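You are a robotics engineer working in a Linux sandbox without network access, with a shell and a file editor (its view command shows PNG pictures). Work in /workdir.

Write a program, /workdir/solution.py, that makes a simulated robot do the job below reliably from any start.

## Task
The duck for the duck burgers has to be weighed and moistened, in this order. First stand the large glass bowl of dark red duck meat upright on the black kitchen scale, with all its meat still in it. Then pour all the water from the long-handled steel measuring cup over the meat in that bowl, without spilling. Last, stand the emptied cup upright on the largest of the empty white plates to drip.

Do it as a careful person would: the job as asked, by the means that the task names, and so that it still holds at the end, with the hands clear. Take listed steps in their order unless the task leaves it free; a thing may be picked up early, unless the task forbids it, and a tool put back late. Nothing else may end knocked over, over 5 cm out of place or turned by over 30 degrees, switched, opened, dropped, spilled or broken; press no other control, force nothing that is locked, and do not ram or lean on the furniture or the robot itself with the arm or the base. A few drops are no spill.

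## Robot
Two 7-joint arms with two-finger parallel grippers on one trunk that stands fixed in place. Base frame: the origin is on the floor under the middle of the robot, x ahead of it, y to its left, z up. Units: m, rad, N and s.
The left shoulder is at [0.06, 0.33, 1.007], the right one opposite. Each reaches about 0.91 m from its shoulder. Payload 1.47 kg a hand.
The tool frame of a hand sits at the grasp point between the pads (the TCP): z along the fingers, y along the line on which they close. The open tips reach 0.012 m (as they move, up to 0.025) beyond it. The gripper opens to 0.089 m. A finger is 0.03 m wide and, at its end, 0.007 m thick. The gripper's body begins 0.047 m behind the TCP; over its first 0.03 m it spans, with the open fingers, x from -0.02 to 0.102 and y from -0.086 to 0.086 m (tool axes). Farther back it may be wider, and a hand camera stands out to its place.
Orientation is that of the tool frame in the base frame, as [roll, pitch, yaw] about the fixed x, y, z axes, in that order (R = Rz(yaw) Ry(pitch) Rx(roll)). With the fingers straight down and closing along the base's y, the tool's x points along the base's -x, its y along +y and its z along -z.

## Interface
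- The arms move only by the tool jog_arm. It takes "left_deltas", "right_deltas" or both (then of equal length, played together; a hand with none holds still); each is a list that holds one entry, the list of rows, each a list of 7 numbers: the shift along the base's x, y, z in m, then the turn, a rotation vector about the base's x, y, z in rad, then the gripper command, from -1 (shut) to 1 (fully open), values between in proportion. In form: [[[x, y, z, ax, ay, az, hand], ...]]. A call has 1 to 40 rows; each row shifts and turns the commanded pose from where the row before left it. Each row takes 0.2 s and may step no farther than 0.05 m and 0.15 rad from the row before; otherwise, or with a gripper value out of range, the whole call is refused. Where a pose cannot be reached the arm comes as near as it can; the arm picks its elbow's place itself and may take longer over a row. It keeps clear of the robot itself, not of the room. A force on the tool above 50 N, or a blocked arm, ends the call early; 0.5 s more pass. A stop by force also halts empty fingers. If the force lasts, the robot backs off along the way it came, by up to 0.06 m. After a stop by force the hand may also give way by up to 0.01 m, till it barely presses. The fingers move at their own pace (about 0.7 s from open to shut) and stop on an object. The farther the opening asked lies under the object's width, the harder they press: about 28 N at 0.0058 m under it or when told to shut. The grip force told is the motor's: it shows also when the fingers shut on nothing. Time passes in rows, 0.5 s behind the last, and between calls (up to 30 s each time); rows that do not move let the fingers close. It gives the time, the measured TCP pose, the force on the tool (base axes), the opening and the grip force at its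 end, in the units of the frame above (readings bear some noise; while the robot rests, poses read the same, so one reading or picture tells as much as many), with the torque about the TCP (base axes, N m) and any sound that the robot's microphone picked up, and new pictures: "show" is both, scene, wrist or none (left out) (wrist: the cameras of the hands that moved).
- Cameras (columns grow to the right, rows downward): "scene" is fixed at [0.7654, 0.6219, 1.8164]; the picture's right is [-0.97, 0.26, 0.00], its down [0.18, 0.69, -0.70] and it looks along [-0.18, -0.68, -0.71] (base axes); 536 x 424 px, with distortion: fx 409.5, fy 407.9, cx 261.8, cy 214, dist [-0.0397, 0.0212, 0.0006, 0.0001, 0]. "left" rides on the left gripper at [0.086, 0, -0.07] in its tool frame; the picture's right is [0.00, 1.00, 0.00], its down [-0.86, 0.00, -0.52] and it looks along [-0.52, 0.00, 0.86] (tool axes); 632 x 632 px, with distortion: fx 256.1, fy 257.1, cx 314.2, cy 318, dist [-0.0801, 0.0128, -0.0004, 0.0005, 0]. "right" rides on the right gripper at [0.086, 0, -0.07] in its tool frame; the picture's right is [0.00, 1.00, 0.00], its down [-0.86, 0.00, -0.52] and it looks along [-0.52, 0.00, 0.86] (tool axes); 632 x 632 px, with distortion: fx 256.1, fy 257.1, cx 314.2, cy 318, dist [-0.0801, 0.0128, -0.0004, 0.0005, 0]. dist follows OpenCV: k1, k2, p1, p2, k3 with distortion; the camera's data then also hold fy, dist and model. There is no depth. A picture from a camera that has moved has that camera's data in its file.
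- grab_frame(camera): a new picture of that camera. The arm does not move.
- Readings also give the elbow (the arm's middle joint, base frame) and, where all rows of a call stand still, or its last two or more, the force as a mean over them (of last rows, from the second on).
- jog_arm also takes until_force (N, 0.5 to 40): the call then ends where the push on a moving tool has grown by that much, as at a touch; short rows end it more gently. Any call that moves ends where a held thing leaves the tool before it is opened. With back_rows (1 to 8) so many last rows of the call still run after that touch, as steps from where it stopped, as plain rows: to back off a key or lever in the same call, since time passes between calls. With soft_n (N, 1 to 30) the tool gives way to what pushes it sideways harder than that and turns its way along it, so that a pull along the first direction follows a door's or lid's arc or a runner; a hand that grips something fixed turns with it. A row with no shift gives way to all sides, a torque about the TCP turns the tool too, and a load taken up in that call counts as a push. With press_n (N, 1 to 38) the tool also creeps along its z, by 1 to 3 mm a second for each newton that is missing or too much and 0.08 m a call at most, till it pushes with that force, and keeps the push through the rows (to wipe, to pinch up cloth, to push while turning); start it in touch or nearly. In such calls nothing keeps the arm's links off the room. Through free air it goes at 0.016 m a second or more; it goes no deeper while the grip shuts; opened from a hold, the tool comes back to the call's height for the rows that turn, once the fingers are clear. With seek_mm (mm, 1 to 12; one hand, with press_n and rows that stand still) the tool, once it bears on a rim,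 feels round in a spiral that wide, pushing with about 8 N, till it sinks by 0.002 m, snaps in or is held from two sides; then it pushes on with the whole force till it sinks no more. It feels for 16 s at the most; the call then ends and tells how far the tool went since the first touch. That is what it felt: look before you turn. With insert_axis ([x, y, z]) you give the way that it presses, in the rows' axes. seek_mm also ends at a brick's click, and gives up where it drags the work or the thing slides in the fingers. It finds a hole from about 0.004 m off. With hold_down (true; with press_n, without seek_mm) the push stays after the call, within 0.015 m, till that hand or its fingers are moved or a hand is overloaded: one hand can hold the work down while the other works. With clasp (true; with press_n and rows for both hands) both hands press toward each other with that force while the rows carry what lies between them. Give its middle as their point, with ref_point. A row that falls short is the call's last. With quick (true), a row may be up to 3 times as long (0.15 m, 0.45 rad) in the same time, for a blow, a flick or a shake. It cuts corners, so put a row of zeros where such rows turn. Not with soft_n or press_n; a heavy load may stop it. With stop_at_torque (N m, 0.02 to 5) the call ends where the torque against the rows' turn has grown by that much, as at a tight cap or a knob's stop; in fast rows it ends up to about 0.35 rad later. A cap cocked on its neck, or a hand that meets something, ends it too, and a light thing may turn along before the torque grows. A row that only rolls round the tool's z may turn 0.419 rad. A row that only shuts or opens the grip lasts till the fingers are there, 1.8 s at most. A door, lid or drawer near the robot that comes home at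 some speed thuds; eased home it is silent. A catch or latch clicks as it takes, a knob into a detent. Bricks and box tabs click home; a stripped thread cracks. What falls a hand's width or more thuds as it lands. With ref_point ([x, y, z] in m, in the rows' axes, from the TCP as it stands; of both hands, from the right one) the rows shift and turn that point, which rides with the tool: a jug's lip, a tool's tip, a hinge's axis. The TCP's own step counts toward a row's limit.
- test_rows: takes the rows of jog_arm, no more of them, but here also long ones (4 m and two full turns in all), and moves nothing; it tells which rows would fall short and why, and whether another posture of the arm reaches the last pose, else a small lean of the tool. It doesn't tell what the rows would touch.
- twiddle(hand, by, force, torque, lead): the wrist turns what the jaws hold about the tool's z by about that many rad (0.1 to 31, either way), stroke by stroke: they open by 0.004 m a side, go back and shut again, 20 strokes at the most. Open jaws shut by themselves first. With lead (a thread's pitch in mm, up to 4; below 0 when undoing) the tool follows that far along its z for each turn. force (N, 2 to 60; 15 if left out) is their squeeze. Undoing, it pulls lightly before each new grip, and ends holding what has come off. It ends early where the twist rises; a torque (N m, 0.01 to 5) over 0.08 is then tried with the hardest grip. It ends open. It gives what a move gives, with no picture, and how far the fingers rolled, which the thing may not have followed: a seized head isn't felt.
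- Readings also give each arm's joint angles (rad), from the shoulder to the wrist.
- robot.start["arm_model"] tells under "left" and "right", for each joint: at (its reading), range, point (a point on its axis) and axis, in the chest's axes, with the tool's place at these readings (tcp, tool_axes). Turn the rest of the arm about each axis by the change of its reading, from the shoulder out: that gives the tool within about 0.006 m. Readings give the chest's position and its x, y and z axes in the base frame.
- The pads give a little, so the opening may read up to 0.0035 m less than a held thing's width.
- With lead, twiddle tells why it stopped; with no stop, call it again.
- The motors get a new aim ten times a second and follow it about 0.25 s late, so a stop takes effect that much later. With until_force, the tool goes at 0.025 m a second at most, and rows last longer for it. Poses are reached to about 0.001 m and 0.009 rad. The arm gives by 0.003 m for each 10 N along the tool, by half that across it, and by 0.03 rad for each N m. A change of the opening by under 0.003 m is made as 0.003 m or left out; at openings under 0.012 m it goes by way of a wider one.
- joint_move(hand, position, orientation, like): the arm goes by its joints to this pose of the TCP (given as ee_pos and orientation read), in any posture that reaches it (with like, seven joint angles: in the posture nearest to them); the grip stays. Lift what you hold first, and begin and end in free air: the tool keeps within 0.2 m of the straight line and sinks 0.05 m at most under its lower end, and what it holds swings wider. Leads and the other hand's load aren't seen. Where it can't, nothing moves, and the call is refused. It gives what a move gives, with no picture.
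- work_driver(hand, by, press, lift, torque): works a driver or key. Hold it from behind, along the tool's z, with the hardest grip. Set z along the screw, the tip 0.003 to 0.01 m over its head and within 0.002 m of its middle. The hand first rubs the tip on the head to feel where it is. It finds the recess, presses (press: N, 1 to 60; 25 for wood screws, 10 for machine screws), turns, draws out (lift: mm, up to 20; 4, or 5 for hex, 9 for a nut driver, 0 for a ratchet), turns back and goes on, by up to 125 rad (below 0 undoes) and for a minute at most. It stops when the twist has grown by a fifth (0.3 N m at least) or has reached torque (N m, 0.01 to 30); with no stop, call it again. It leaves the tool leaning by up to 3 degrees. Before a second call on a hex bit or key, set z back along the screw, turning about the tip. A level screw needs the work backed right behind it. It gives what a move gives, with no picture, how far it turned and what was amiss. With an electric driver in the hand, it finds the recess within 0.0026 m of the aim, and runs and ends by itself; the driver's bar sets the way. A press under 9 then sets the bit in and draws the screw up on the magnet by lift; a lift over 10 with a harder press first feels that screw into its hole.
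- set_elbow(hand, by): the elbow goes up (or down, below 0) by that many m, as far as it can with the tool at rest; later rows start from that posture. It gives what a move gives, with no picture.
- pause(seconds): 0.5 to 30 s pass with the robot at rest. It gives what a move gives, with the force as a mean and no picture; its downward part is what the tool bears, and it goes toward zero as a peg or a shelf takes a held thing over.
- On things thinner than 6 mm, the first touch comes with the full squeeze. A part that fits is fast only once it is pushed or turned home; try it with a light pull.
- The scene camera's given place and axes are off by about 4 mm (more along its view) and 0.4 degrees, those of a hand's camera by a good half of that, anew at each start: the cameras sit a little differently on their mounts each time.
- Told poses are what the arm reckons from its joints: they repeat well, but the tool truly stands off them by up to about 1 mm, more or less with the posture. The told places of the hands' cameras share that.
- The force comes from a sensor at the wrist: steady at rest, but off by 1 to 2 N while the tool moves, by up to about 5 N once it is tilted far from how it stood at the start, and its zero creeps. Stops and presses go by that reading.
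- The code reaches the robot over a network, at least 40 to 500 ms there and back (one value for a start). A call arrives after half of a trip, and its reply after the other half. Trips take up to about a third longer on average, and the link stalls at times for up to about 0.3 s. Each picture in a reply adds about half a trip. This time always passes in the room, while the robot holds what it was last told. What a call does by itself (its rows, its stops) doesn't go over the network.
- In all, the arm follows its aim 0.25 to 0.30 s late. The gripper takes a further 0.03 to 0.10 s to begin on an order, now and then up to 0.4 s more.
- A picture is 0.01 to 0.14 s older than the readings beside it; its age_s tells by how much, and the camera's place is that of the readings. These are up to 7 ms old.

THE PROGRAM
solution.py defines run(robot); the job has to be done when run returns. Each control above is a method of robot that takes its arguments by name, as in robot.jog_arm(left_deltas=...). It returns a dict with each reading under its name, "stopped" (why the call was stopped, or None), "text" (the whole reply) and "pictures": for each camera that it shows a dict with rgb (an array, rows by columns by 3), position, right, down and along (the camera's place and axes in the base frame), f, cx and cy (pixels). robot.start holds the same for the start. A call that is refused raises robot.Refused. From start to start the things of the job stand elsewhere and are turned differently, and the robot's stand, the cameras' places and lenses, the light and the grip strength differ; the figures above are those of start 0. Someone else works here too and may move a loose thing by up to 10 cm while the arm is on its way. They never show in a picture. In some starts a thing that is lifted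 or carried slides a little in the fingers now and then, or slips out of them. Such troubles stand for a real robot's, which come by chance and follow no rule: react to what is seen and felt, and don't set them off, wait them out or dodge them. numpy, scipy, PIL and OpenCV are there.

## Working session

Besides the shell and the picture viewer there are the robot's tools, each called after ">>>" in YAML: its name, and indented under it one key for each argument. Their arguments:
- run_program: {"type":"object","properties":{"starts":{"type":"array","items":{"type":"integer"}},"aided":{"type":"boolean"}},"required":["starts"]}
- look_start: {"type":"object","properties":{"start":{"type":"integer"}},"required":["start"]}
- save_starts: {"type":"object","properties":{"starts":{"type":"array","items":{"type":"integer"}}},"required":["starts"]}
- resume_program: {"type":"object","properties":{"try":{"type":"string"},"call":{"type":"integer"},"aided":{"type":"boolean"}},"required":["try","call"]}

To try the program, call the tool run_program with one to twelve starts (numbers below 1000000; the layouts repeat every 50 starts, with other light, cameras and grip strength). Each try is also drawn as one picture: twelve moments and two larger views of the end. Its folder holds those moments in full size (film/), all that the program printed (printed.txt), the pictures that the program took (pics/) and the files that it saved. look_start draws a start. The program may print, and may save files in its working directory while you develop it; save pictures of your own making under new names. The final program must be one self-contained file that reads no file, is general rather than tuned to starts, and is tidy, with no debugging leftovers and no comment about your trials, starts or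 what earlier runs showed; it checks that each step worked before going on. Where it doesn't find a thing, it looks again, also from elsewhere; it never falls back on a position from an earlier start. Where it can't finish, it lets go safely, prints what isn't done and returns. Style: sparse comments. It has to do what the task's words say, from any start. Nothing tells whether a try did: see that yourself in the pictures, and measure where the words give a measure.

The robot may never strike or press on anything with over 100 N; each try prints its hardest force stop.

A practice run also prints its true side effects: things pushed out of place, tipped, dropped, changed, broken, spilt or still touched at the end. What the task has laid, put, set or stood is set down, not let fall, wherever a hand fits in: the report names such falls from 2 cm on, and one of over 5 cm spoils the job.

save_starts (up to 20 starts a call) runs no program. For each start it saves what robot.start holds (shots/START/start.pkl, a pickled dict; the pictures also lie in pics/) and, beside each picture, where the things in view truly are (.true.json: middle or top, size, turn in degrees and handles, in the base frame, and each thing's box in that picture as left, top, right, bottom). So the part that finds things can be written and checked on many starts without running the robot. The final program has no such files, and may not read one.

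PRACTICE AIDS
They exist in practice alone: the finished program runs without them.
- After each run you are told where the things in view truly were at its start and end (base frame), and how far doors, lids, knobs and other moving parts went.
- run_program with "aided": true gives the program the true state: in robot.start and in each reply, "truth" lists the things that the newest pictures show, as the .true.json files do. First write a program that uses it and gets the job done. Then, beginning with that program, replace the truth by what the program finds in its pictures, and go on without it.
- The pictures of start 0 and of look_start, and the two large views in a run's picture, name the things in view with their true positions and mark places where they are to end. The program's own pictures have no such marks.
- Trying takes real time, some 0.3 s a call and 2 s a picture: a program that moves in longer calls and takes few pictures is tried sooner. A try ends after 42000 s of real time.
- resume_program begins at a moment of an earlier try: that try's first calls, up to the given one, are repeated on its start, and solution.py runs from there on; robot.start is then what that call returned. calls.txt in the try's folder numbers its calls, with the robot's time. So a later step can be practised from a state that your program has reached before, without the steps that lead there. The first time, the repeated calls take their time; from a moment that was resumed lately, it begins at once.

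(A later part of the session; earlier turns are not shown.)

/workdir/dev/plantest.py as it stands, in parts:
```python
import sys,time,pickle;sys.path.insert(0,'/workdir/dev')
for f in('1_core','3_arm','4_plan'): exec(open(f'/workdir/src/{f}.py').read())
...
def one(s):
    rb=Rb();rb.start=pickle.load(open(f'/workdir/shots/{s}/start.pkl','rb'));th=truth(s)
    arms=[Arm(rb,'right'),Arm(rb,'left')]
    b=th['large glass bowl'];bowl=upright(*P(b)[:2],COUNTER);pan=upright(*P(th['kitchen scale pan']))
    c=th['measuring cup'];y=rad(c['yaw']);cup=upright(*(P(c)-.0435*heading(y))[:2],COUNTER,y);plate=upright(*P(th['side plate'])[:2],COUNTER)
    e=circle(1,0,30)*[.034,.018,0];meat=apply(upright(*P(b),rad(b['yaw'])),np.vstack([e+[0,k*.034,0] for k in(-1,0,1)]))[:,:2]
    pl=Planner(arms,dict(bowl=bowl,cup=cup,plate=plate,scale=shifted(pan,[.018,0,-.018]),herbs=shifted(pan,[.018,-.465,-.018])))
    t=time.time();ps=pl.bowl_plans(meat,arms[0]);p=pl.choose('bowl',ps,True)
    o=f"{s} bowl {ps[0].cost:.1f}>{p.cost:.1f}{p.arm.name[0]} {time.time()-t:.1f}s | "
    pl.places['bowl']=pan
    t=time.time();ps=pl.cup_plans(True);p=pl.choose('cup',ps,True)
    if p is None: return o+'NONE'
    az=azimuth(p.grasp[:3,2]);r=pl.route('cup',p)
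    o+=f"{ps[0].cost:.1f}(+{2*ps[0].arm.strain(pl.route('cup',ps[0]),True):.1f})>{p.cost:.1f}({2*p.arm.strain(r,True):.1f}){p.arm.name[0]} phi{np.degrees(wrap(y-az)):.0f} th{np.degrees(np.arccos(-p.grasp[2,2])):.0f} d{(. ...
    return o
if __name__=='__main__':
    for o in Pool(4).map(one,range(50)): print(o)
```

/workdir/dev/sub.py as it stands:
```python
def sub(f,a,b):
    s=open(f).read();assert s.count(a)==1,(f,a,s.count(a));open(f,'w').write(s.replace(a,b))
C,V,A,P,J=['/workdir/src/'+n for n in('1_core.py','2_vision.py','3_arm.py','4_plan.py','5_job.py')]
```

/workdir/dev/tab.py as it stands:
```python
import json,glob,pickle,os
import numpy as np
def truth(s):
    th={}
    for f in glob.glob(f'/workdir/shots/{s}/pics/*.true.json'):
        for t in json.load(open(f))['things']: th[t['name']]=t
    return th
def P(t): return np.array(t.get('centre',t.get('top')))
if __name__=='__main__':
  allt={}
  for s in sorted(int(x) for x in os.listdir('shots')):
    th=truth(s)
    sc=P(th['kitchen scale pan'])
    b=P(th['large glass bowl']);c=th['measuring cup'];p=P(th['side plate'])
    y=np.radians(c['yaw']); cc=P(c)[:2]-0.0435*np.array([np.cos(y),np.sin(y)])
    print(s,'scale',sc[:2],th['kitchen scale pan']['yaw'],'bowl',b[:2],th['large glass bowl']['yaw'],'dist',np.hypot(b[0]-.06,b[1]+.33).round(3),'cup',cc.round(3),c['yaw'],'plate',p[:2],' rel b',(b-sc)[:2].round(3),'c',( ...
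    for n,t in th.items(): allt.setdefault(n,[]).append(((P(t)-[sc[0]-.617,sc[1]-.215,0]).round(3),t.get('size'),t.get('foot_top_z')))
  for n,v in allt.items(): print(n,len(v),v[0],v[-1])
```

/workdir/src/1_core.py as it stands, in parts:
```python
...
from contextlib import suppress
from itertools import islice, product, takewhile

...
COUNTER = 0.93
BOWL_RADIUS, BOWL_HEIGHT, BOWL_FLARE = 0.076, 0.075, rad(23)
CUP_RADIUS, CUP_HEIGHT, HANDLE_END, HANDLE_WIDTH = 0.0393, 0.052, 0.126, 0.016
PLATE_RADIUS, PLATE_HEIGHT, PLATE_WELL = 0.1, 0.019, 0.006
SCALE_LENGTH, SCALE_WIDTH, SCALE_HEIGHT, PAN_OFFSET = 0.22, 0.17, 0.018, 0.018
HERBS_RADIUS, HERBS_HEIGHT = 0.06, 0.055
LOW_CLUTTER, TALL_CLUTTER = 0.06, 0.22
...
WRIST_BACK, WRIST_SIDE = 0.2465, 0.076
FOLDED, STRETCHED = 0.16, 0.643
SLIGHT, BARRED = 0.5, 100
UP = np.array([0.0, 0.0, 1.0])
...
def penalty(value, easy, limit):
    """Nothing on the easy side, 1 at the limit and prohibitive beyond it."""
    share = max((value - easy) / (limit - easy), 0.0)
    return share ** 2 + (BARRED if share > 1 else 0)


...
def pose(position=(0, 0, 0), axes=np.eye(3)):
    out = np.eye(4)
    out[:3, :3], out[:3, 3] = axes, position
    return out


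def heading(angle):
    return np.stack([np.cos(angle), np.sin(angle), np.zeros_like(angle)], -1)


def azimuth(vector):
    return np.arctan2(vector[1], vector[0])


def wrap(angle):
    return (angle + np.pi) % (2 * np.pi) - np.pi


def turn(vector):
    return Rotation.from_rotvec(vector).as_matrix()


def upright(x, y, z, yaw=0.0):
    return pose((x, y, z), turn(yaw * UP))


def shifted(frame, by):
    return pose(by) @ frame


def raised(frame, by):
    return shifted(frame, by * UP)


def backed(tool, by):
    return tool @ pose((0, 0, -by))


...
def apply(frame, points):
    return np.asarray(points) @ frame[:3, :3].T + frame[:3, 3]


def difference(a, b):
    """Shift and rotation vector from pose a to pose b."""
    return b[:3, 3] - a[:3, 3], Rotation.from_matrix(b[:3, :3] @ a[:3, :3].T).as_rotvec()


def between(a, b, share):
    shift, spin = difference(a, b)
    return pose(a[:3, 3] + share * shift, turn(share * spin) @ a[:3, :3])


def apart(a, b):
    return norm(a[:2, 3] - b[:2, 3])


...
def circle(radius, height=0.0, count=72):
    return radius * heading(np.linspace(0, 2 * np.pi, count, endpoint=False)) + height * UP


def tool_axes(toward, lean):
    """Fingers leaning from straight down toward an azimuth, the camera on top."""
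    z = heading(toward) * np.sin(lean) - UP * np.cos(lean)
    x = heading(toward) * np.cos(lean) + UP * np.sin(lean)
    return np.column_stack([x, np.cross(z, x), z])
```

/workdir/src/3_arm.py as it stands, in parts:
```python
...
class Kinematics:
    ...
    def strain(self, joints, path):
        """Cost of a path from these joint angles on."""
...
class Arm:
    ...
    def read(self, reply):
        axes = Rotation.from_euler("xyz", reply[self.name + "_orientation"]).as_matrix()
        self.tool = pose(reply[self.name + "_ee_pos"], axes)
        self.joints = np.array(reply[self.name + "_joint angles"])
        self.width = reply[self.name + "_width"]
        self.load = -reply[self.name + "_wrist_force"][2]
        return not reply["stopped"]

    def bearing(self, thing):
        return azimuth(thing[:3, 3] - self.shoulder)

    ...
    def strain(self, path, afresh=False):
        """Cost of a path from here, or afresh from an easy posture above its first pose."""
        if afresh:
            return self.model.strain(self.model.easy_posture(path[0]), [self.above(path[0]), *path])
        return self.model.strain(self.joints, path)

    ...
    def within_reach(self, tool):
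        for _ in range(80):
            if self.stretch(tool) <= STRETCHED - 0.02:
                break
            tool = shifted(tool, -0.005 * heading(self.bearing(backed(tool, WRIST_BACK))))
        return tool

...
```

View /tmp/m.png

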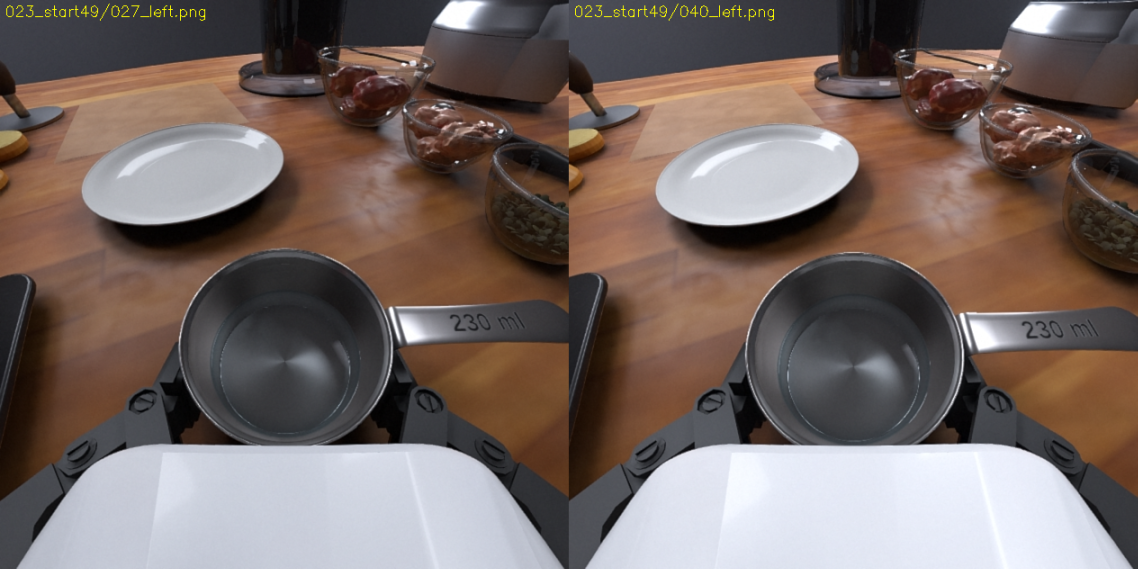

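```bash
cd /workdir && mkdir -p old && cp -r src old/src_rimgrasp && cat > src/4_plan.py <<'E'
# Planning. Shapes are rows of balls: x, y, z, radius. A grip is a thing's pose in the tool frame.
# A plan either takes the tool to a goal, or pours over a lip with the tool toward an azimuth.

Plan = namedtuple("Plan", "cost arm grip goal lip toward", defaults=(None, None, None))
LIFT = 0.02
BULK = {"bowl": (BOWL_RADIUS, BOWL_HEIGHT), "herbs": (HERBS_RADIUS, HERBS_HEIGHT),
        "plate": (PLATE_RADIUS, PLATE_HEIGHT), "scale": (SCALE_LENGTH / 2, SCALE_HEIGHT)}
POUR_TILTS = rad(np.arange(0, 111, 10))

FINGERS = np.array([(x, side * y, z, r) for side in (-1, 1) for x, y, z, r in (
    (-0.009, 0.044, 0.009, 0.008), (0.009, 0.044, 0.009, 0.008),
    (0, 0.052, -0.02, 0.015), (0, 0.067, -0.047, 0.019))])
HAND = np.array([
    (0, -0.05, -0.075, 0.024), (0, 0.05, -0.075, 0.024), (0, 0, -0.075, 0.03),
    (-0.015, 0, -0.1, 0.04), (0, 0, -0.14, 0.048), (0, 0, -0.19, 0.045), (0, 0, -0.245, 0.055),
    (0.05, 0, -0.09, 0.018), (0.086, 0, -0.08, 0.026)])
CUP = np.vstack([
    np.c_[np.vstack([circle(CUP_RADIUS, h, 16) for h in (0, CUP_HEIGHT)]), np.full(32, 0.002)],
    [(x, 0, CUP_HEIGHT, HANDLE_WIDTH / 2) for x in np.linspace(0.05, HANDLE_END - 0.005, 5)]])


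def cup_grip(handle, lean, depth, short=0.0):
    """The handle at this angle from the fingers' direction, the pads this deep under the rim."""
    return inv(upright(0, 0, 0, -rad(handle)) @ pose((-short, 0, CUP_HEIGHT - depth), tool_axes(0.0, rad(lean))))


RIM_GRIPS = [cup_grip(*grip) for grip in (
    *product((-13, 13, -39, 39), (44, 50, 55), (0.008, 0.016)),
    *product((-167, 167), (39, 43), [0.014]), *product((-167, 167), [47], [0.008]),
    *product((-142, 142), [39], [0.012]), *product((-142, 142), [43], [0.008]))]
# A cradle has one finger under the handle, which bears the cup should it slip between the pads.
CRADLES = [cup_grip(handle, 66, 0.028, 0.004) for handle in (-90, 90)]


def placed(frame, balls):
    return np.c_[apply(frame, balls[:, :3]), balls[:, 3]]


def hand_balls(arm, tool):
    """The hand behind its fingers, with the wrist on the shoulder's side or below."""
    back, along = backed(tool, WRIST_BACK)[:3, 3], tool[:3, 2]
    sides = [v - (v @ along) * along for v in (arm.shoulder - back, -UP)]
    wrists = [(*(back + WRIST_SIDE * v / (norm(v) + 1e-9)), 0.045) for v in sides]
    return np.vstack([placed(tool, HAND), wrists])


def cheapest(options):
    return min(options, key=lambda option: option[0])


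def dearer(plan, by):
    return plan._replace(cost=plan.cost + by)


def ranked(plans):
    return sorted((plan for plan in plans if plan.cost < BARRED), key=lambda plan: plan.cost)


def stand_off(grasp):
    return raised(backed(grasp, 0.05), 0.025)


def pan_of(scale):
    return scale @ pose((-PAN_OFFSET, 0, SCALE_HEIGHT))


def pouring(grip, bowl, lip, toward, tilt):
    """Tool pose with the cup tilted over its lip, as low over the bowl's middle as is safe."""
    cup = pose(axes=turn(tilt * np.cross(UP, heading(lip))))
    cup = pose(axes=turn((toward - azimuth((cup @ inv(grip))[:3, 2])) * UP)) @ cup
    cup = shifted(cup, -apply(cup, CUP_RADIUS * heading(lip) + CUP_HEIGHT * UP))
    tool = cup @ inv(grip)
    x, y, z, radius = np.vstack([placed(cup, CUP), placed(tool, FINGERS), placed(tool, HAND)]).T
    out = np.hypot(x, y) - BOWL_RADIUS
    dip = np.maximum(out - radius - 0.015, 0) + np.clip(-out - radius - 0.015, 0, 0.012)
    lift = np.max(radius - z - dip) + np.interp(tilt, rad([0, 40]), [0.04, 0.016])
    return shifted(tool, bowl[:3, 3] + (BOWL_HEIGHT + lift) * UP)


class Planner:
    """Chooses grips and poses. Beside the stretch of counter that the job's things span,
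    anything up to a bottle's height may stand, so the hands keep out of there."""

    def __init__(self, arms, places):
        self.arms, self.places = arms, places
        self.failed = []
        spots = np.array([place[:2, 3] for place in places.values()])
        self.right, self.left = spots[:, 1].min() - 0.2, spots[:, 1].max() + 0.13
        self.front = spots[:, 0].min() - 0.13

    def cost(self, arm, tool, grip=None, clutter=LOW_CLUTTER):
        """Cost of a pose for the arm's reach and for what may stand about unseen."""
        hand = hand_balls(arm, tool)
        balls = np.vstack([hand, placed(tool, FINGERS)])
        stretch = arm.stretch(tool)
        cost = penalty(stretch, 0.59, STRETCHED) + penalty(stretch, 0.25, FOLDED)
        cost += penalty(abs(wrap(azimuth(tool[:3, 2]) - arm.bearing(tool))), 0, rad(75))
        if clutter:
            cost += penalty(np.min(hand[4:, 2] - hand[4:, 3]) - COUNTER - clutter, 0.025, 0.005)
        if grip is not None:
            balls = np.vstack([balls, placed(tool @ grip, CUP)])
        x, y, z, radius = balls.T
        gap = np.max([np.minimum(self.left - y, y - self.right), self.front - x,
                      z - COUNTER - TALL_CLUTTER], axis=0) - radius
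        return cost + penalty(gap.min(), 0.05, 0.005)

    def clearance(self, balls, name):
        place, (radius, height) = self.places[name], BULK[name]
        out = np.maximum(norm(balls[:, :2] - place[:2, 3], axis=1) - radius, 0)
        over = np.maximum(balls[:, 2] - place[2, 3] - height, 0)
        return np.min(np.hypot(out, over) - balls[:, 3])

    def crowding(self, balls):
        return sum(200 * max(0.008 - self.clearance(balls, name), 0) for name in BULK if name in self.places)

    def cost_among_things(self, arm, tool, **options):
        balls = np.vstack([hand_balls(arm, tool), placed(tool, FINGERS)])
        return (self.cost(arm, tool, **options) + self.crowding(balls)
                + penalty(self.clearance(balls, "bowl"), 0.03, 0.002))

    def passage(self, arm, grip, start, end):
        """How crowded the straight way is for the hand with the cup."""
        tools = [between(start, end, share) for share in np.linspace(0, 1, 7)]
        return max(self.crowding(np.vstack([hand_balls(arm, tool), placed(tool, FINGERS), placed(tool @ grip, CUP)]))
                   for tool in tools)

    def failures(self, arm, grip):
        steps = [difference(plan.grip, grip) for plan in self.failed if plan.arm is arm]
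        return 3 * sum(norm(shift) < 0.02 and norm(spin) < rad(12) for shift, spin in steps)

    def taking(self, arm, grip, cup, **options):
        """Cost of coming in for this grip on the cup at this place."""
        tools = [backed(cup @ inv(grip), by) for by in (0, 0.035, 0.07)]
        return max(self.cost_among_things(arm, tool, **options) for tool in tools) + self.failures(arm, grip)

    @staticmethod
    def standing(arm, grip, place, cost):
        """Cost and tool pose for standing a held thing upright at a place."""
        straight = arm.bearing(place) - azimuth(inv(grip)[:3, 2])
        tools = [upright(*place[:3, 3], straight + aside) @ inv(grip)
                 for aside in rad([0, -10, 10, -25, 25])]
        return cheapest((cost(arm, raised(tool, 0.015)), tool) for tool in tools)

    def on_scale(self, arm, grip):
        return self.standing(arm, grip, pan_of(self.places["scale"]), self.cost)

    def on_plate(self, arm, grip):
        plate, options = self.places["plate"], []
        for short in (0.0, 0.008, 0.016):
            place = shifted(plate, PLATE_WELL * UP - short * heading(arm.bearing(plate)))
            cost, tool = self.standing(arm, grip, place, self.cost_among_things)
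            options.append((cost + 35 * short, tool))
        return cheapest(options)

    def on_counter(self, place, arm, grip):
        start, tool = self.places["cup"] @ inv(grip), place @ inv(grip)
        return (self.cost_among_things(arm, tool)
                + 3 * self.passage(arm, grip, raised(start, LIFT), raised(tool, LIFT))), tool

    def bowl_plans(self, meat, at_hand):
        """Pinches of the bowl's wall, best where no meat lies against it."""
        bowl, plans = self.places["bowl"], []
        for arm, at, lean in product(self.arms, rad(np.arange(0, 360, 5)), rad([-50, -42, 42, 50])):
            out, along = heading(at), np.cross(UP, heading(at))
            across = out * np.cos(BOWL_FLARE) - UP * np.sin(BOWL_FLARE)
            downhill = -UP * np.cos(BOWL_FLARE) - out * np.sin(BOWL_FLARE)
            z = downhill * np.cos(lean) + along * np.sin(lean)
            y = across * np.sign(np.cross(across, z)[2])
            point = bowl[:3, 3] + BOWL_HEIGHT * UP + (BOWL_RADIUS - 0.0015) * out + 0.015 * downhill
            tool = pose(point - 0.002 * np.sign(lean) * along, np.column_stack([np.cross(y, z), y, z]))
            if arm.stretch(tool) > STRETCHED:
                continue
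            cost = self.cost(arm, raised(tool, 0.02)) + 2 * (abs(lean) - rad(42))
            if cost < BARRED:
                grip = inv(tool) @ bowl
                onward, goal = self.on_scale(arm, grip)
                gap = np.min(norm(meat - bowl[:2, 3] - 0.054 * out[:2], axis=1), initial=0.03)
                cost += 4 * (1 - gap / 0.03) ** 2 + self.failures(arm, grip) + 0.5 * (arm is not at_hand)
                cost += 0.3 * (1 - np.cos(at - azimuth(self.places["scale"][:3, 3] - bowl[:3, 3])))
                plans.append(Plan(cost + onward, arm, grip, goal))
        return ranked(plans)

    def cup_plans(self, aim):
        """Grips at the cup's rim, the deeper the better, to take it where the aim says."""
        plans = []
        for arm, grip in product(self.arms, RIM_GRIPS):
            cost = self.taking(arm, grip, self.places["cup"]) + 150 * (inv(grip)[2, 3] - CUP_HEIGHT + 0.016)
            if cost < BARRED:
                onward, goal = aim(arm, grip)
                plans.append(Plan(cost + onward, arm, grip, goal))
        return ranked(plans)

    def pour_path(self, plan, grip, tilts):
        return [pouring(grip, self.places["bowl"], plan.lip, plan.toward, tilt) for tilt in tilts]

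    def pours(self, arm, grip):
        """Plans with each lip, on the side away from the handle, and tool azimuth that will do."""
        bowl, ahead, plans = self.places["bowl"], azimuth(inv(grip)[:3, 2]), []
        for side, aside in product(rad([45, 62, 75]), rad([-30, -15, 0, 15, 30, 45])):
            plan = Plan(0, arm, grip, lip=ahead + np.sign(ahead) * side, toward=arm.bearing(bowl) + aside)
            tools = self.pour_path(plan, grip, rad([0, 25, 45, 65, 90, 110]))
            fall = np.mean([tool[2, 3] for tool in tools[2:]]) - bowl[2, 3] - BOWL_HEIGHT
            cost = max(self.cost(arm, tool, grip) for tool in tools) + 25 * fall
            if cost < BARRED:
                plans.append(dearer(plan, cost + arm.strain(tools, afresh=True)))
        return ranked(plans)

    def pour_plans(self):
        """Plans that cradle the cup from the counter's front, or first turn it so that they can."""
        def cradling(place):
            return [dearer(plan, self.taking(plan.arm, plan.grip, place, clutter=None)
                           + self.crowding(placed(place, CUP))
                           + penalty(abs(azimuth((place @ inv(plan.grip))[:3, 2])), rad(15), rad(50)))
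                    for plan in pours]

        cup = self.places["cup"]
        pours = [plan for arm, grip in product(self.arms, CRADLES) for plan in self.pours(arm, grip)[:1]]
        places = [shifted(cup, (0, aside, 0)) @ upright(0, 0, 0, yaw)
                  for aside, yaw in product((0, -0.03, 0.03), rad(np.arange(-90, 91, 15)))]
        costs = [min((plan.cost for plan in cradling(place)), default=BARRED) + 5 * apart(place, cup)
                 for place in places]
        turns = [dearer(plan, costs[best] + 1) for best in np.argsort(costs)[:15]
                 for plan in self.cup_plans(partial(self.on_counter, places[best]))]
        return ranked(cradling(cup) + turns)

    def to_bowl(self, plan, tool, grip):
        goal = self.pour_path(plan, grip, [0])[0]
        return [raised(tool, goal[2, 3] - tool[2, 3]), goal]

    def route(self, name, plan):
        """The tool's way from before the grasp to where the thing is wanted."""
        grasp = self.places[name] @ inv(plan.grip)
        if plan.goal is None:
            onward = self.to_bowl(plan, grasp, plan.grip) + self.pour_path(plan, plan.grip, POUR_TILTS)
        else:
            onward = [plan.arm.within_reach(raised(tool, 0.08)) for tool in (grasp, plan.goal)] + [plan.goal]
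        return [stand_off(grasp), grasp, *onward]

    def choose(self, name, plans, afresh):
        """The best of the ranked plans once the strain on the joints is counted, or None."""
        best = None
        for plan in plans[:60]:
            bound = best.cost if best else BARRED
            if plan.cost < bound:
                plan = dearer(plan, 2 * plan.arm.strain(self.route(name, plan), afresh))
                best = plan if plan.cost < bound else best
        return best


E
python3 - <<'E'
import sys; sys.path.insert(0,'/workdir/dev')
from sub import *
sub(C,'from itertools import islice, product, takewhile','from functools import partial\nfrom itertools import product')
s=open('/workdir/dev/plantest.py').read()
a=s.index("    t=time.time();ps=pl.cup_plans(True)");b=s.index("if __name__")
s=s[:a]+'''    def desc(p):
        g=pl.places['cup']@inv(p.grip);az=azimuth(g[:3,2]);ah=azimuth(inv(p.grip)[:3,2])
        d=f"{p.cost:.1f}({2*p.arm.strain(pl.route('cup',p),True):.1f}){p.arm.name[0]} az{np.degrees(az):.0f} h{-np.degrees(ah):.0f}"
        if p.lip is not None: return d+f" lip{np.degrees(wrap(p.lip-ah)):.0f} as{np.degrees(p.toward-p.arm.bearing(pan)):.0f}"
        return d+f" l{np.degrees(np.arccos(-g[2,2])):.0f} d{(.982-g[2,3])*1000:.0f} >az{np.degrees(azimuth(p.goal[:3,2])):.0f}"
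    t=time.time()
    for k in range(3):
        p=pl.choose('cup',pl.pour_plans(),True)
        if p is None: return o+'NONE'
        o+=desc(p)
        if p.goal is None: break
        g=pl.places['cup']@inv(p.grip)
        o+=f" dy{(p.goal[1,3]-g[1,3])*100:.0f} x{pl.passage(p.arm,p.grip,raised(g,LIFT),raised(p.goal,LIFT)):.1f} ; "
        pl.places['cup']=p.goal@p.grip
    p=pl.choose('cup',pl.cup_plans(pl.on_plate),True)
    if p is None: return o+' NOPLATE'
    g=pl.places['cup']@inv(p.grip)
    return o+' | '+desc(p)+f" x{pl.passage(p.arm,p.grip,raised(g,.04),raised(p.goal,.034)):.1f} {time.time()-t:.0f}s"
'''+s[b:]
s=s.replace('o=f"{s} bowl {ps[0].cost:.1f}>{p.cost:.1f}{p.arm.name[0]} {time.time()-t:.1f}s | "','o=f"{s} {p.cost:.1f}{p.arm.name[0]} | "')
open('/workdir/dev/plantest.py','w').write(s)
E
OMP_NUM_THREADS=1 python3 dev/plantest.py
```

```text
0 0.8r | 3.1(0.0)r az44 h39 l44 d16 >az59 dy0 x0.0 ; 3.2(0.0)r az59 h39 l44 d16 >az59 dy0 x0.0 ; 3.2(0.0)r az59 h39 l44 d16 >az59 dy0 x0.0 ;  | 0.1(0.0)r az59 h39 l44 d16 >az23 x0.0 27s
1 0.4r | 3.0(0.0)l az-29 h-13 l44 d16 >az-59 dy0 x0.0 ; 3.0(0.0)l az-59 h-13 l44 d16 >az-59 dy0 x0.0 ; 3.0(0.0)l az-59 h-13 l44 d16 >az-59 dy0 x0.0 ;  | 0.1(0.0)l az-59 h-13 l44 d16 >az-19 x0.0 34s
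2 0.8r | 3.3(0.0)r az14 h39 l44 d16 >az59 dy-0 x0.0 ; 3.2(0.0)r az59 h39 l44 d16 >az59 dy0 x0.0 ; 3.2(0.0)r az59 h39 l44 d16 >az59 dy0 x0.0 ;  | 0.1(0.0)r az59 h39 l44 d16 >az31 x0.0 32s
3 0.8r | 3.1(0.0)r az39 h39 l44 d16 >az54 dy0 x0.0 ; 3.2(0.0)r az54 h39 l44 d16 >az54 dy0 x0.0 ; 3.2(0.0)r az54 h39 l44 d16 >az54 dy0 x0.0 ;  | 0.9(0.0)l az-74 h167 l43 d14 >az-19 x0.0 29s
4 0.5r | 3.5(0.0)l az5 h-13 l44 d16 >az-55 dy0 x0.0 ; 2.0(0.0)r az22 h-90 lip62 as0 | 0.3(0.0)l az-55 h-13 l44 d16 >az-23 x0.0 22s
5 0.4r | 2.9(0.0)l az-65 h-39 l44 d16 >az-35 dy0 x0.0 ; 2.8(0.0)l az-35 h-39 l44 d16 >az-35 dy0 x0.0 ; 2.8(0.0)l az-35 h-39 l44 d16 >az-35 dy0 x0.0 ;  | 0.0(0.0)l az-35 h-39 l44 d16 >az-19 x0.0 32s
6 0.8r | 3.0(0.1)l az-4 h-13 l44 d16 >az-49 dy0 x0.0 ; 2.7(0.0)l az-23 h-39 l44 d16 >az-23 dy0 x0.0 ; 2.7(0.0)l az-23 h-39 l44 d16 >az-23 dy0 x0.0 ;  | 0.4(0.0)l az-23 h-39 l50 d16 >az-28 x0.0 34s
7 0.8r | 3.2(0.1)r az38 h39 l44 d16 >az53 dy0 x0.0 ; 3.2(0.0)r az53 h39 l44 d16 >az53 dy0 x0.0 ; 3.2(0.0)r az53 h39 l44 d16 >az53 dy0 x0.0 ;  | 0.3(0.0)r az53 h39 l50 d16 >az19 x0.0 25s
8 1.3r | 2.4(0.4)r az-14 h-90 lip45 as0 | 2.2(0.0)l az38 h-142 l39 d12 >az-19 x0.0 9s
9 0.8r | 3.6(0.0)r az2 h-167 l39 d14 >az77 dy0 x0.0 ; 2.0(0.3)r az0 h-90 lip45 as0 | 0.8(0.1)l az-51 h-39 l50 d16 >az-25 x0.0 19s
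10 0.7r | 3.6(0.2)r az57 h-39 l44 d16 >az-18 dy0 x0.0 ; 1.8(0.0)r az33 h-90 lip45 as0 | 0.5(0.0)r az-18 h-39 l44 d16 >az16 x0.0 21s
11 1.3r | 3.4(0.0)l az-55 h167 l39 d14 >az-55 dy0 x0.0 ; 3.4(0.0)l az-55 h167 l39 d14 >az-55 dy0 x0.0 ; 3.4(0.0)l az-55 h167 l39 d14 >az-55 dy0 x0.0 ;  | 0.5(0.0)l az-55 h167 l43 d14 >az-16 x0.0 29s
12 0.8r | 3.3(0.0)r az54 h39 l44 d16 >az54 dy0 x0.0 ; 3.3(0.0)r az54 h39 l44 d16 >az54 dy0 x0.0 ; 3.3(0.0)r az54 h39 l44 d16 >az54 dy0 x0.0 ;  | 1.0(0.0)l az-74 h167 l43 d14 >az-19 x0.0 29s
13 0.8r | 3.7(0.0)l az-67 h142 l39 d12 >az-52 dy0 x0.0 ; 3.6(0.0)l az-52 h142 l39 d12 >az-52 dy0 x0.0 ; 3.6(0.0)l az-52 h142 l39 d12 >az-52 dy0 x0.0 ;  | 0.9(0.0)l az-77 h167 l43 d14 >az-24 x0.0 31s
14 1.4r | 2.7(0.0)r az47 h90 lip-62 as30 | 0.6(0.0)l az-30 h167 l43 d14 >az-19 x0.0 12s
15 0.8r | 3.4(0.0)r az33 h-167 l39 d14 >az78 dy0 x0.0 ; 2.0(0.3)r az1 h-90 lip45 as0 | 1.0(0.0)l az-50 h-39 l50 d16 >az-24 x0.0 16s
16 0.9r | 2.1(0.2)r az12 h-90 lip62 as0 | 0.8(0.0)r az89 h-167 l43 d14 >az28 x0.0 6s
17 0.8r | 3.3(0.1)r az9 h39 l44 d16 >az54 dy0 x0.0 ; 3.2(0.0)r az54 h39 l44 d16 >az54 dy0 x0.0 ; 3.2(0.0)r az54 h39 l44 d16 >az54 dy0 x0.0 ;  | 0.3(0.0)r az54 h39 l50 d16 >az24 x0.0 26s
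18 0.7r | 2.6(0.7)r az-14 h-90 lip45 as0 | 0.4(0.0)l az-65 h-39 l50 d16 >az-29 x0.0 11s
19 0.7r | 3.6(0.0)r az43 h-142 l39 d12 >az58 dy-3 x0.0 ; 3.6(0.0)r az58 h-142 l39 d12 >az58 dy0 x0.0 ; 3.6(0.0)r az58 h-142 l39 d12 >az58 dy0 x0.0 ;  | 2.0(0.1)l az-45 h-39 l44 d16 >az-22 x0.0 25s
20 0.8r | 2.7(0.0)r az46 h90 lip-62 as30 | 1.1(0.0)r az97 h39 l50 d16 >az22 x0.0 10s
21 1.2r | 3.9(0.0)l az-11 h-167 l43 d14 >az-86 dy3 x0.0 ; 1.9(0.0)r az17 h90 lip-62 as30 | 1.2(0.2)r az68 h39 l50 d16 >az23 x0.0 14s
22 0.7r | 3.9(0.0)r az48 h-167 l39 d14 >az78 dy-3 x0.1 ; 3.5(0.0)r az53 h-142 l39 d12 >az53 dy0 x0.0 ; 3.5(0.0)r az53 h-142 l39 d12 >az53 dy0 x0.0 ;  | 1.7(0.1)l az-50 h-39 l44 d16 >az-22 x0.0 28s
23 0.7r | 2.8(0.0)l az-70 h-39 l44 d16 >az-40 dy-0 x0.0 ; 2.6(0.0)l az-40 h-39 l44 d16 >az-40 dy0 x0.0 ; 2.6(0.0)l az-40 h-39 l44 d16 >az-40 dy0 x0.0 ;  | 0.7(0.1)l az-40 h-39 l50 d16 >az-31 x0.0 23s
24 0.8r | 3.2(0.1)r az13 h39 l44 d16 >az58 dy-0 x0.0 ; 3.3(0.0)r az58 h39 l44 d16 >az58 dy0 x0.0 ; 3.3(0.0)r az58 h39 l44 d16 >az58 dy0 x0.0 ;  | 0.3(0.0)r az58 h39 l50 d16 >az20 x0.0 32s
25 0.4r | 3.8(0.0)l az-48 h142 l39 d12 >az-48 dy0 x0.0 ; 3.8(0.0)l az-48 h142 l39 d12 >az-48 dy0 x0.0 ; 3.8(0.0)l az-48 h142 l39 d12 >az-48 dy0 x0.0 ;  | 0.5(0.0)l az-73 h167 l39 d14 >az-29 x0.0 25s
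26 0.7r | 3.1(0.1)l az-28 h13 l44 d16 >az-73 dy0 x0.0 ; 1.8(0.0)r az30 h-90 lip45 as0 | 0.5(0.0)r az-21 h-39 l44 d16 >az17 x0.0 24s
27 0.5r | 3.2(0.0)l az-4 h-13 l44 d16 >az-49 dy-3 x0.0 ; 2.9(0.0)l az-23 h-39 l44 d16 >az-38 dy0 x0.0 ; 2.5(0.8)r az13 h-90 lip45 as0 | 0.1(0.0)l az-38 h-39 l44 d16 >az-19 x0.0 29s
28 0.8r | 2.4(0.3)r az-20 h-90 lip45 as0 | 0.4(0.0)r az57 h-167 l43 d14 >az22 x0.0 10s
29 0.8r | 3.5(0.0)l az-5 h167 l39 d14 >az-50 dy0 x0.0 ; 3.4(0.0)l az-50 h167 l39 d14 >az-50 dy0 x0.0 ; 3.4(0.0)l az-50 h167 l39 d14 >az-50 dy0 x0.0 ;  | 0.7(0.0)l az-50 h167 l43 d14 >az-19 x0.0 25s
30 0.7r | 3.3(1.7)r az7 h-90 lip45 as0 | 2.2(0.2)r az84 h-167 l43 d14 >az23 x0.0 7s
31 1.3r | 3.7(0.0)l az-14 h-167 l39 d14 >az-74 dy-0 x0.0 ; 3.4(0.0)l az-48 h167 l39 d14 >az-48 dy0 x0.0 ; 3.4(0.0)l az-48 h167 l39 d14 >az-48 dy0 x0.0 ;  | 0.7(0.0)l az-48 h167 l43 d14 >az-19 x0.0 29s
32 0.7r | 3.6(0.0)r az3 h-167 l39 d14 >az63 dy0 x0.0 ; 3.3(0.0)l az-65 h-39 l44 d16 >az-35 dy0 x0.0 ; 2.7(0.0)l az-35 h-39 l44 d16 >az-35 dy0 x0.0 ;  | 0.6(0.0)l az-35 h-39 l50 d16 >az-28 x0.0 25s
33 1.2r | 3.2(0.0)r az29 h-167 l39 d14 >az59 dy0 x0.0 ; 1.7(0.0)l az-18 h-90 lip62 as0 | 0.4(0.0)l az-69 h-39 l44 d16 >az-20 x0.0 11s
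34 0.8r | 3.1(0.1)l az-4 h-13 l44 d16 >az-49 dy-3 x0.0 ; 2.7(0.0)l az-23 h-39 l44 d16 >az-38 dy0 x0.0 ; 1.8(0.2)r az13 h-90 lip45 as0 | 0.3(0.0)l az-38 h-39 l44 d16 >az-19 x0.0 28s
35 0.7r | 3.4(0.0)l az-52 h167 l39 d14 >az-52 dy0 x0.0 ; 3.4(0.0)l az-52 h167 l39 d14 >az-52 dy0 x0.0 ; 3.4(0.0)l az-52 h167 l39 d14 >az-52 dy0 x0.0 ;  | 1.3(0.1)l az-52 h167 l43 d14 >az-22 x0.0 24s
36 0.9r | 4.0(0.2)r az-19 h13 l44 d16 >az71 dy0 x0.0 ; 3.6(0.0)l az-58 h142 l39 d12 >az-43 dy0 x0.0 ; 3.5(0.0)l az-43 h142 l39 d12 >az-43 dy0 x0.0 ;  | 0.6(0.0)l az-68 h167 l43 d14 >az-16 x0.0 22s
37 1.6r | 3.2(0.1)l az-20 h-13 l44 d16 >az-50 dy-3 x0.0 ; 2.3(0.5)r az27 h-90 lip62 as0 | 0.1(0.0)l az-24 h-39 l44 d16 >az-20 x0.0 19s
38 0.8r | 3.1(0.0)r az43 h39 l44 d16 >az58 dy0 x0.0 ; 3.2(0.0)r az58 h39 l44 d16 >az58 dy0 x0.0 ; 3.2(0.0)r az58 h39 l44 d16 >az58 dy0 x0.0 ;  | 0.2(0.0)r az58 h39 l44 d16 >az20 x0.0 25s
39 0.4r | 3.8(0.0)l az12 h167 l39 d14 >az-48 dy-3 x0.0 ; 3.4(0.0)r az80 h39 l44 d16 >az65 dy0 x0.0 ; 3.2(0.0)r az65 h39 l44 d16 >az65 dy0 x0.0 ;  | 0.1(0.0)r az65 h39 l44 d16 >az35 x0.0 29s
40 0.8r | 3.4(0.1)l az10 h-13 l44 d16 >az-50 dy-3 x0.0 ; 2.7(0.0)l az-24 h-39 l44 d16 >az-24 dy0 x0.0 ; 2.7(0.0)l az-24 h-39 l44 d16 >az-24 dy0 x0.0 ;  | 0.2(0.0)l az-24 h-39 l44 d16 >az-26 x0.0 31s
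41 0.9r | 3.8(0.0)r az19 h-167 l43 d14 >az64 dy-3 x0.0 ; 2.3(0.1)r az-13 h-90 lip62 as0 | 1.6(0.1)r az64 h-167 l43 d14 >az22 x0.0 17s
42 0.9r | 3.0(0.0)l az-9 h-39 l44 d16 >az-24 dy0 x0.0 ; 2.9(0.1)l az-24 h-39 l44 d16 >az-39 dy0 x0.0 ; 1.9(0.0)r az12 h-90 lip62 as0 | 0.2(0.0)l az-39 h-39 l44 d16 >az-23 x0.0 25s
43 0.7r | 3.2(0.0)r az38 h39 l44 d16 >az53 dy0 x0.0 ; 3.4(0.0)r az53 h39 l44 d16 >az53 dy0 x0.0 ; 3.4(0.0)r az53 h39 l44 d16 >az53 dy0 x0.0 ;  | 0.2(0.0)r az53 h39 l44 d16 >az17 x0.0 15s
44 1.3r | 3.3(0.0)r az38 h-167 l39 d14 >az53 dy0 x0.0 ; 2.5(0.1)r az-24 h-90 lip62 as0 | 0.5(0.0)l az-75 h-39 l44 d16 >az-16 x0.0 15s
45 0.9r | 3.3(0.1)l az-13 h13 l44 d16 >az-73 dy0 x0.0 ; 1.9(0.0)r az30 h-90 lip62 as0 | 0.1(0.0)l az-21 h-39 l44 d16 >az-16 x0.0 22s
46 0.4r | 3.4(0.0)r az27 h13 l44 d16 >az87 dy-0 x0.0 ; 3.2(0.0)r az61 h39 l44 d16 >az61 dy0 x0.0 ; 3.2(0.0)r az61 h39 l44 d16 >az61 dy0 x0.0 ;  | 0.1(0.0)r az61 h39 l44 d16 >az35 x0.0 16s
47 0.4r | 3.5(0.0)l az-44 h167 l39 d14 >az-74 dy0 x0.0 ; 3.2(0.0)r az54 h39 l44 d16 >az54 dy0 x0.0 ; 3.2(0.0)r az54 h39 l44 d16 >az54 dy0 x0.0 ;  | 0.1(0.0)r az54 h39 l44 d16 >az35 x0.0 10s
48 1.5r | 3.6(0.0)l az4 h167 l39 d14 >az-56 dy0 x0.0 ; 1.9(0.0)r az21 h90 lip-62 as30 | 0.5(0.0)r az72 h39 l44 d16 >az19 x0.0 20s
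49 0.8r | 2.5(0.3)r az-23 h-90 lip45 as0 | 1.1(0.0)l az-74 h-39 l44 d16 >az-22 x0.0 8s
```

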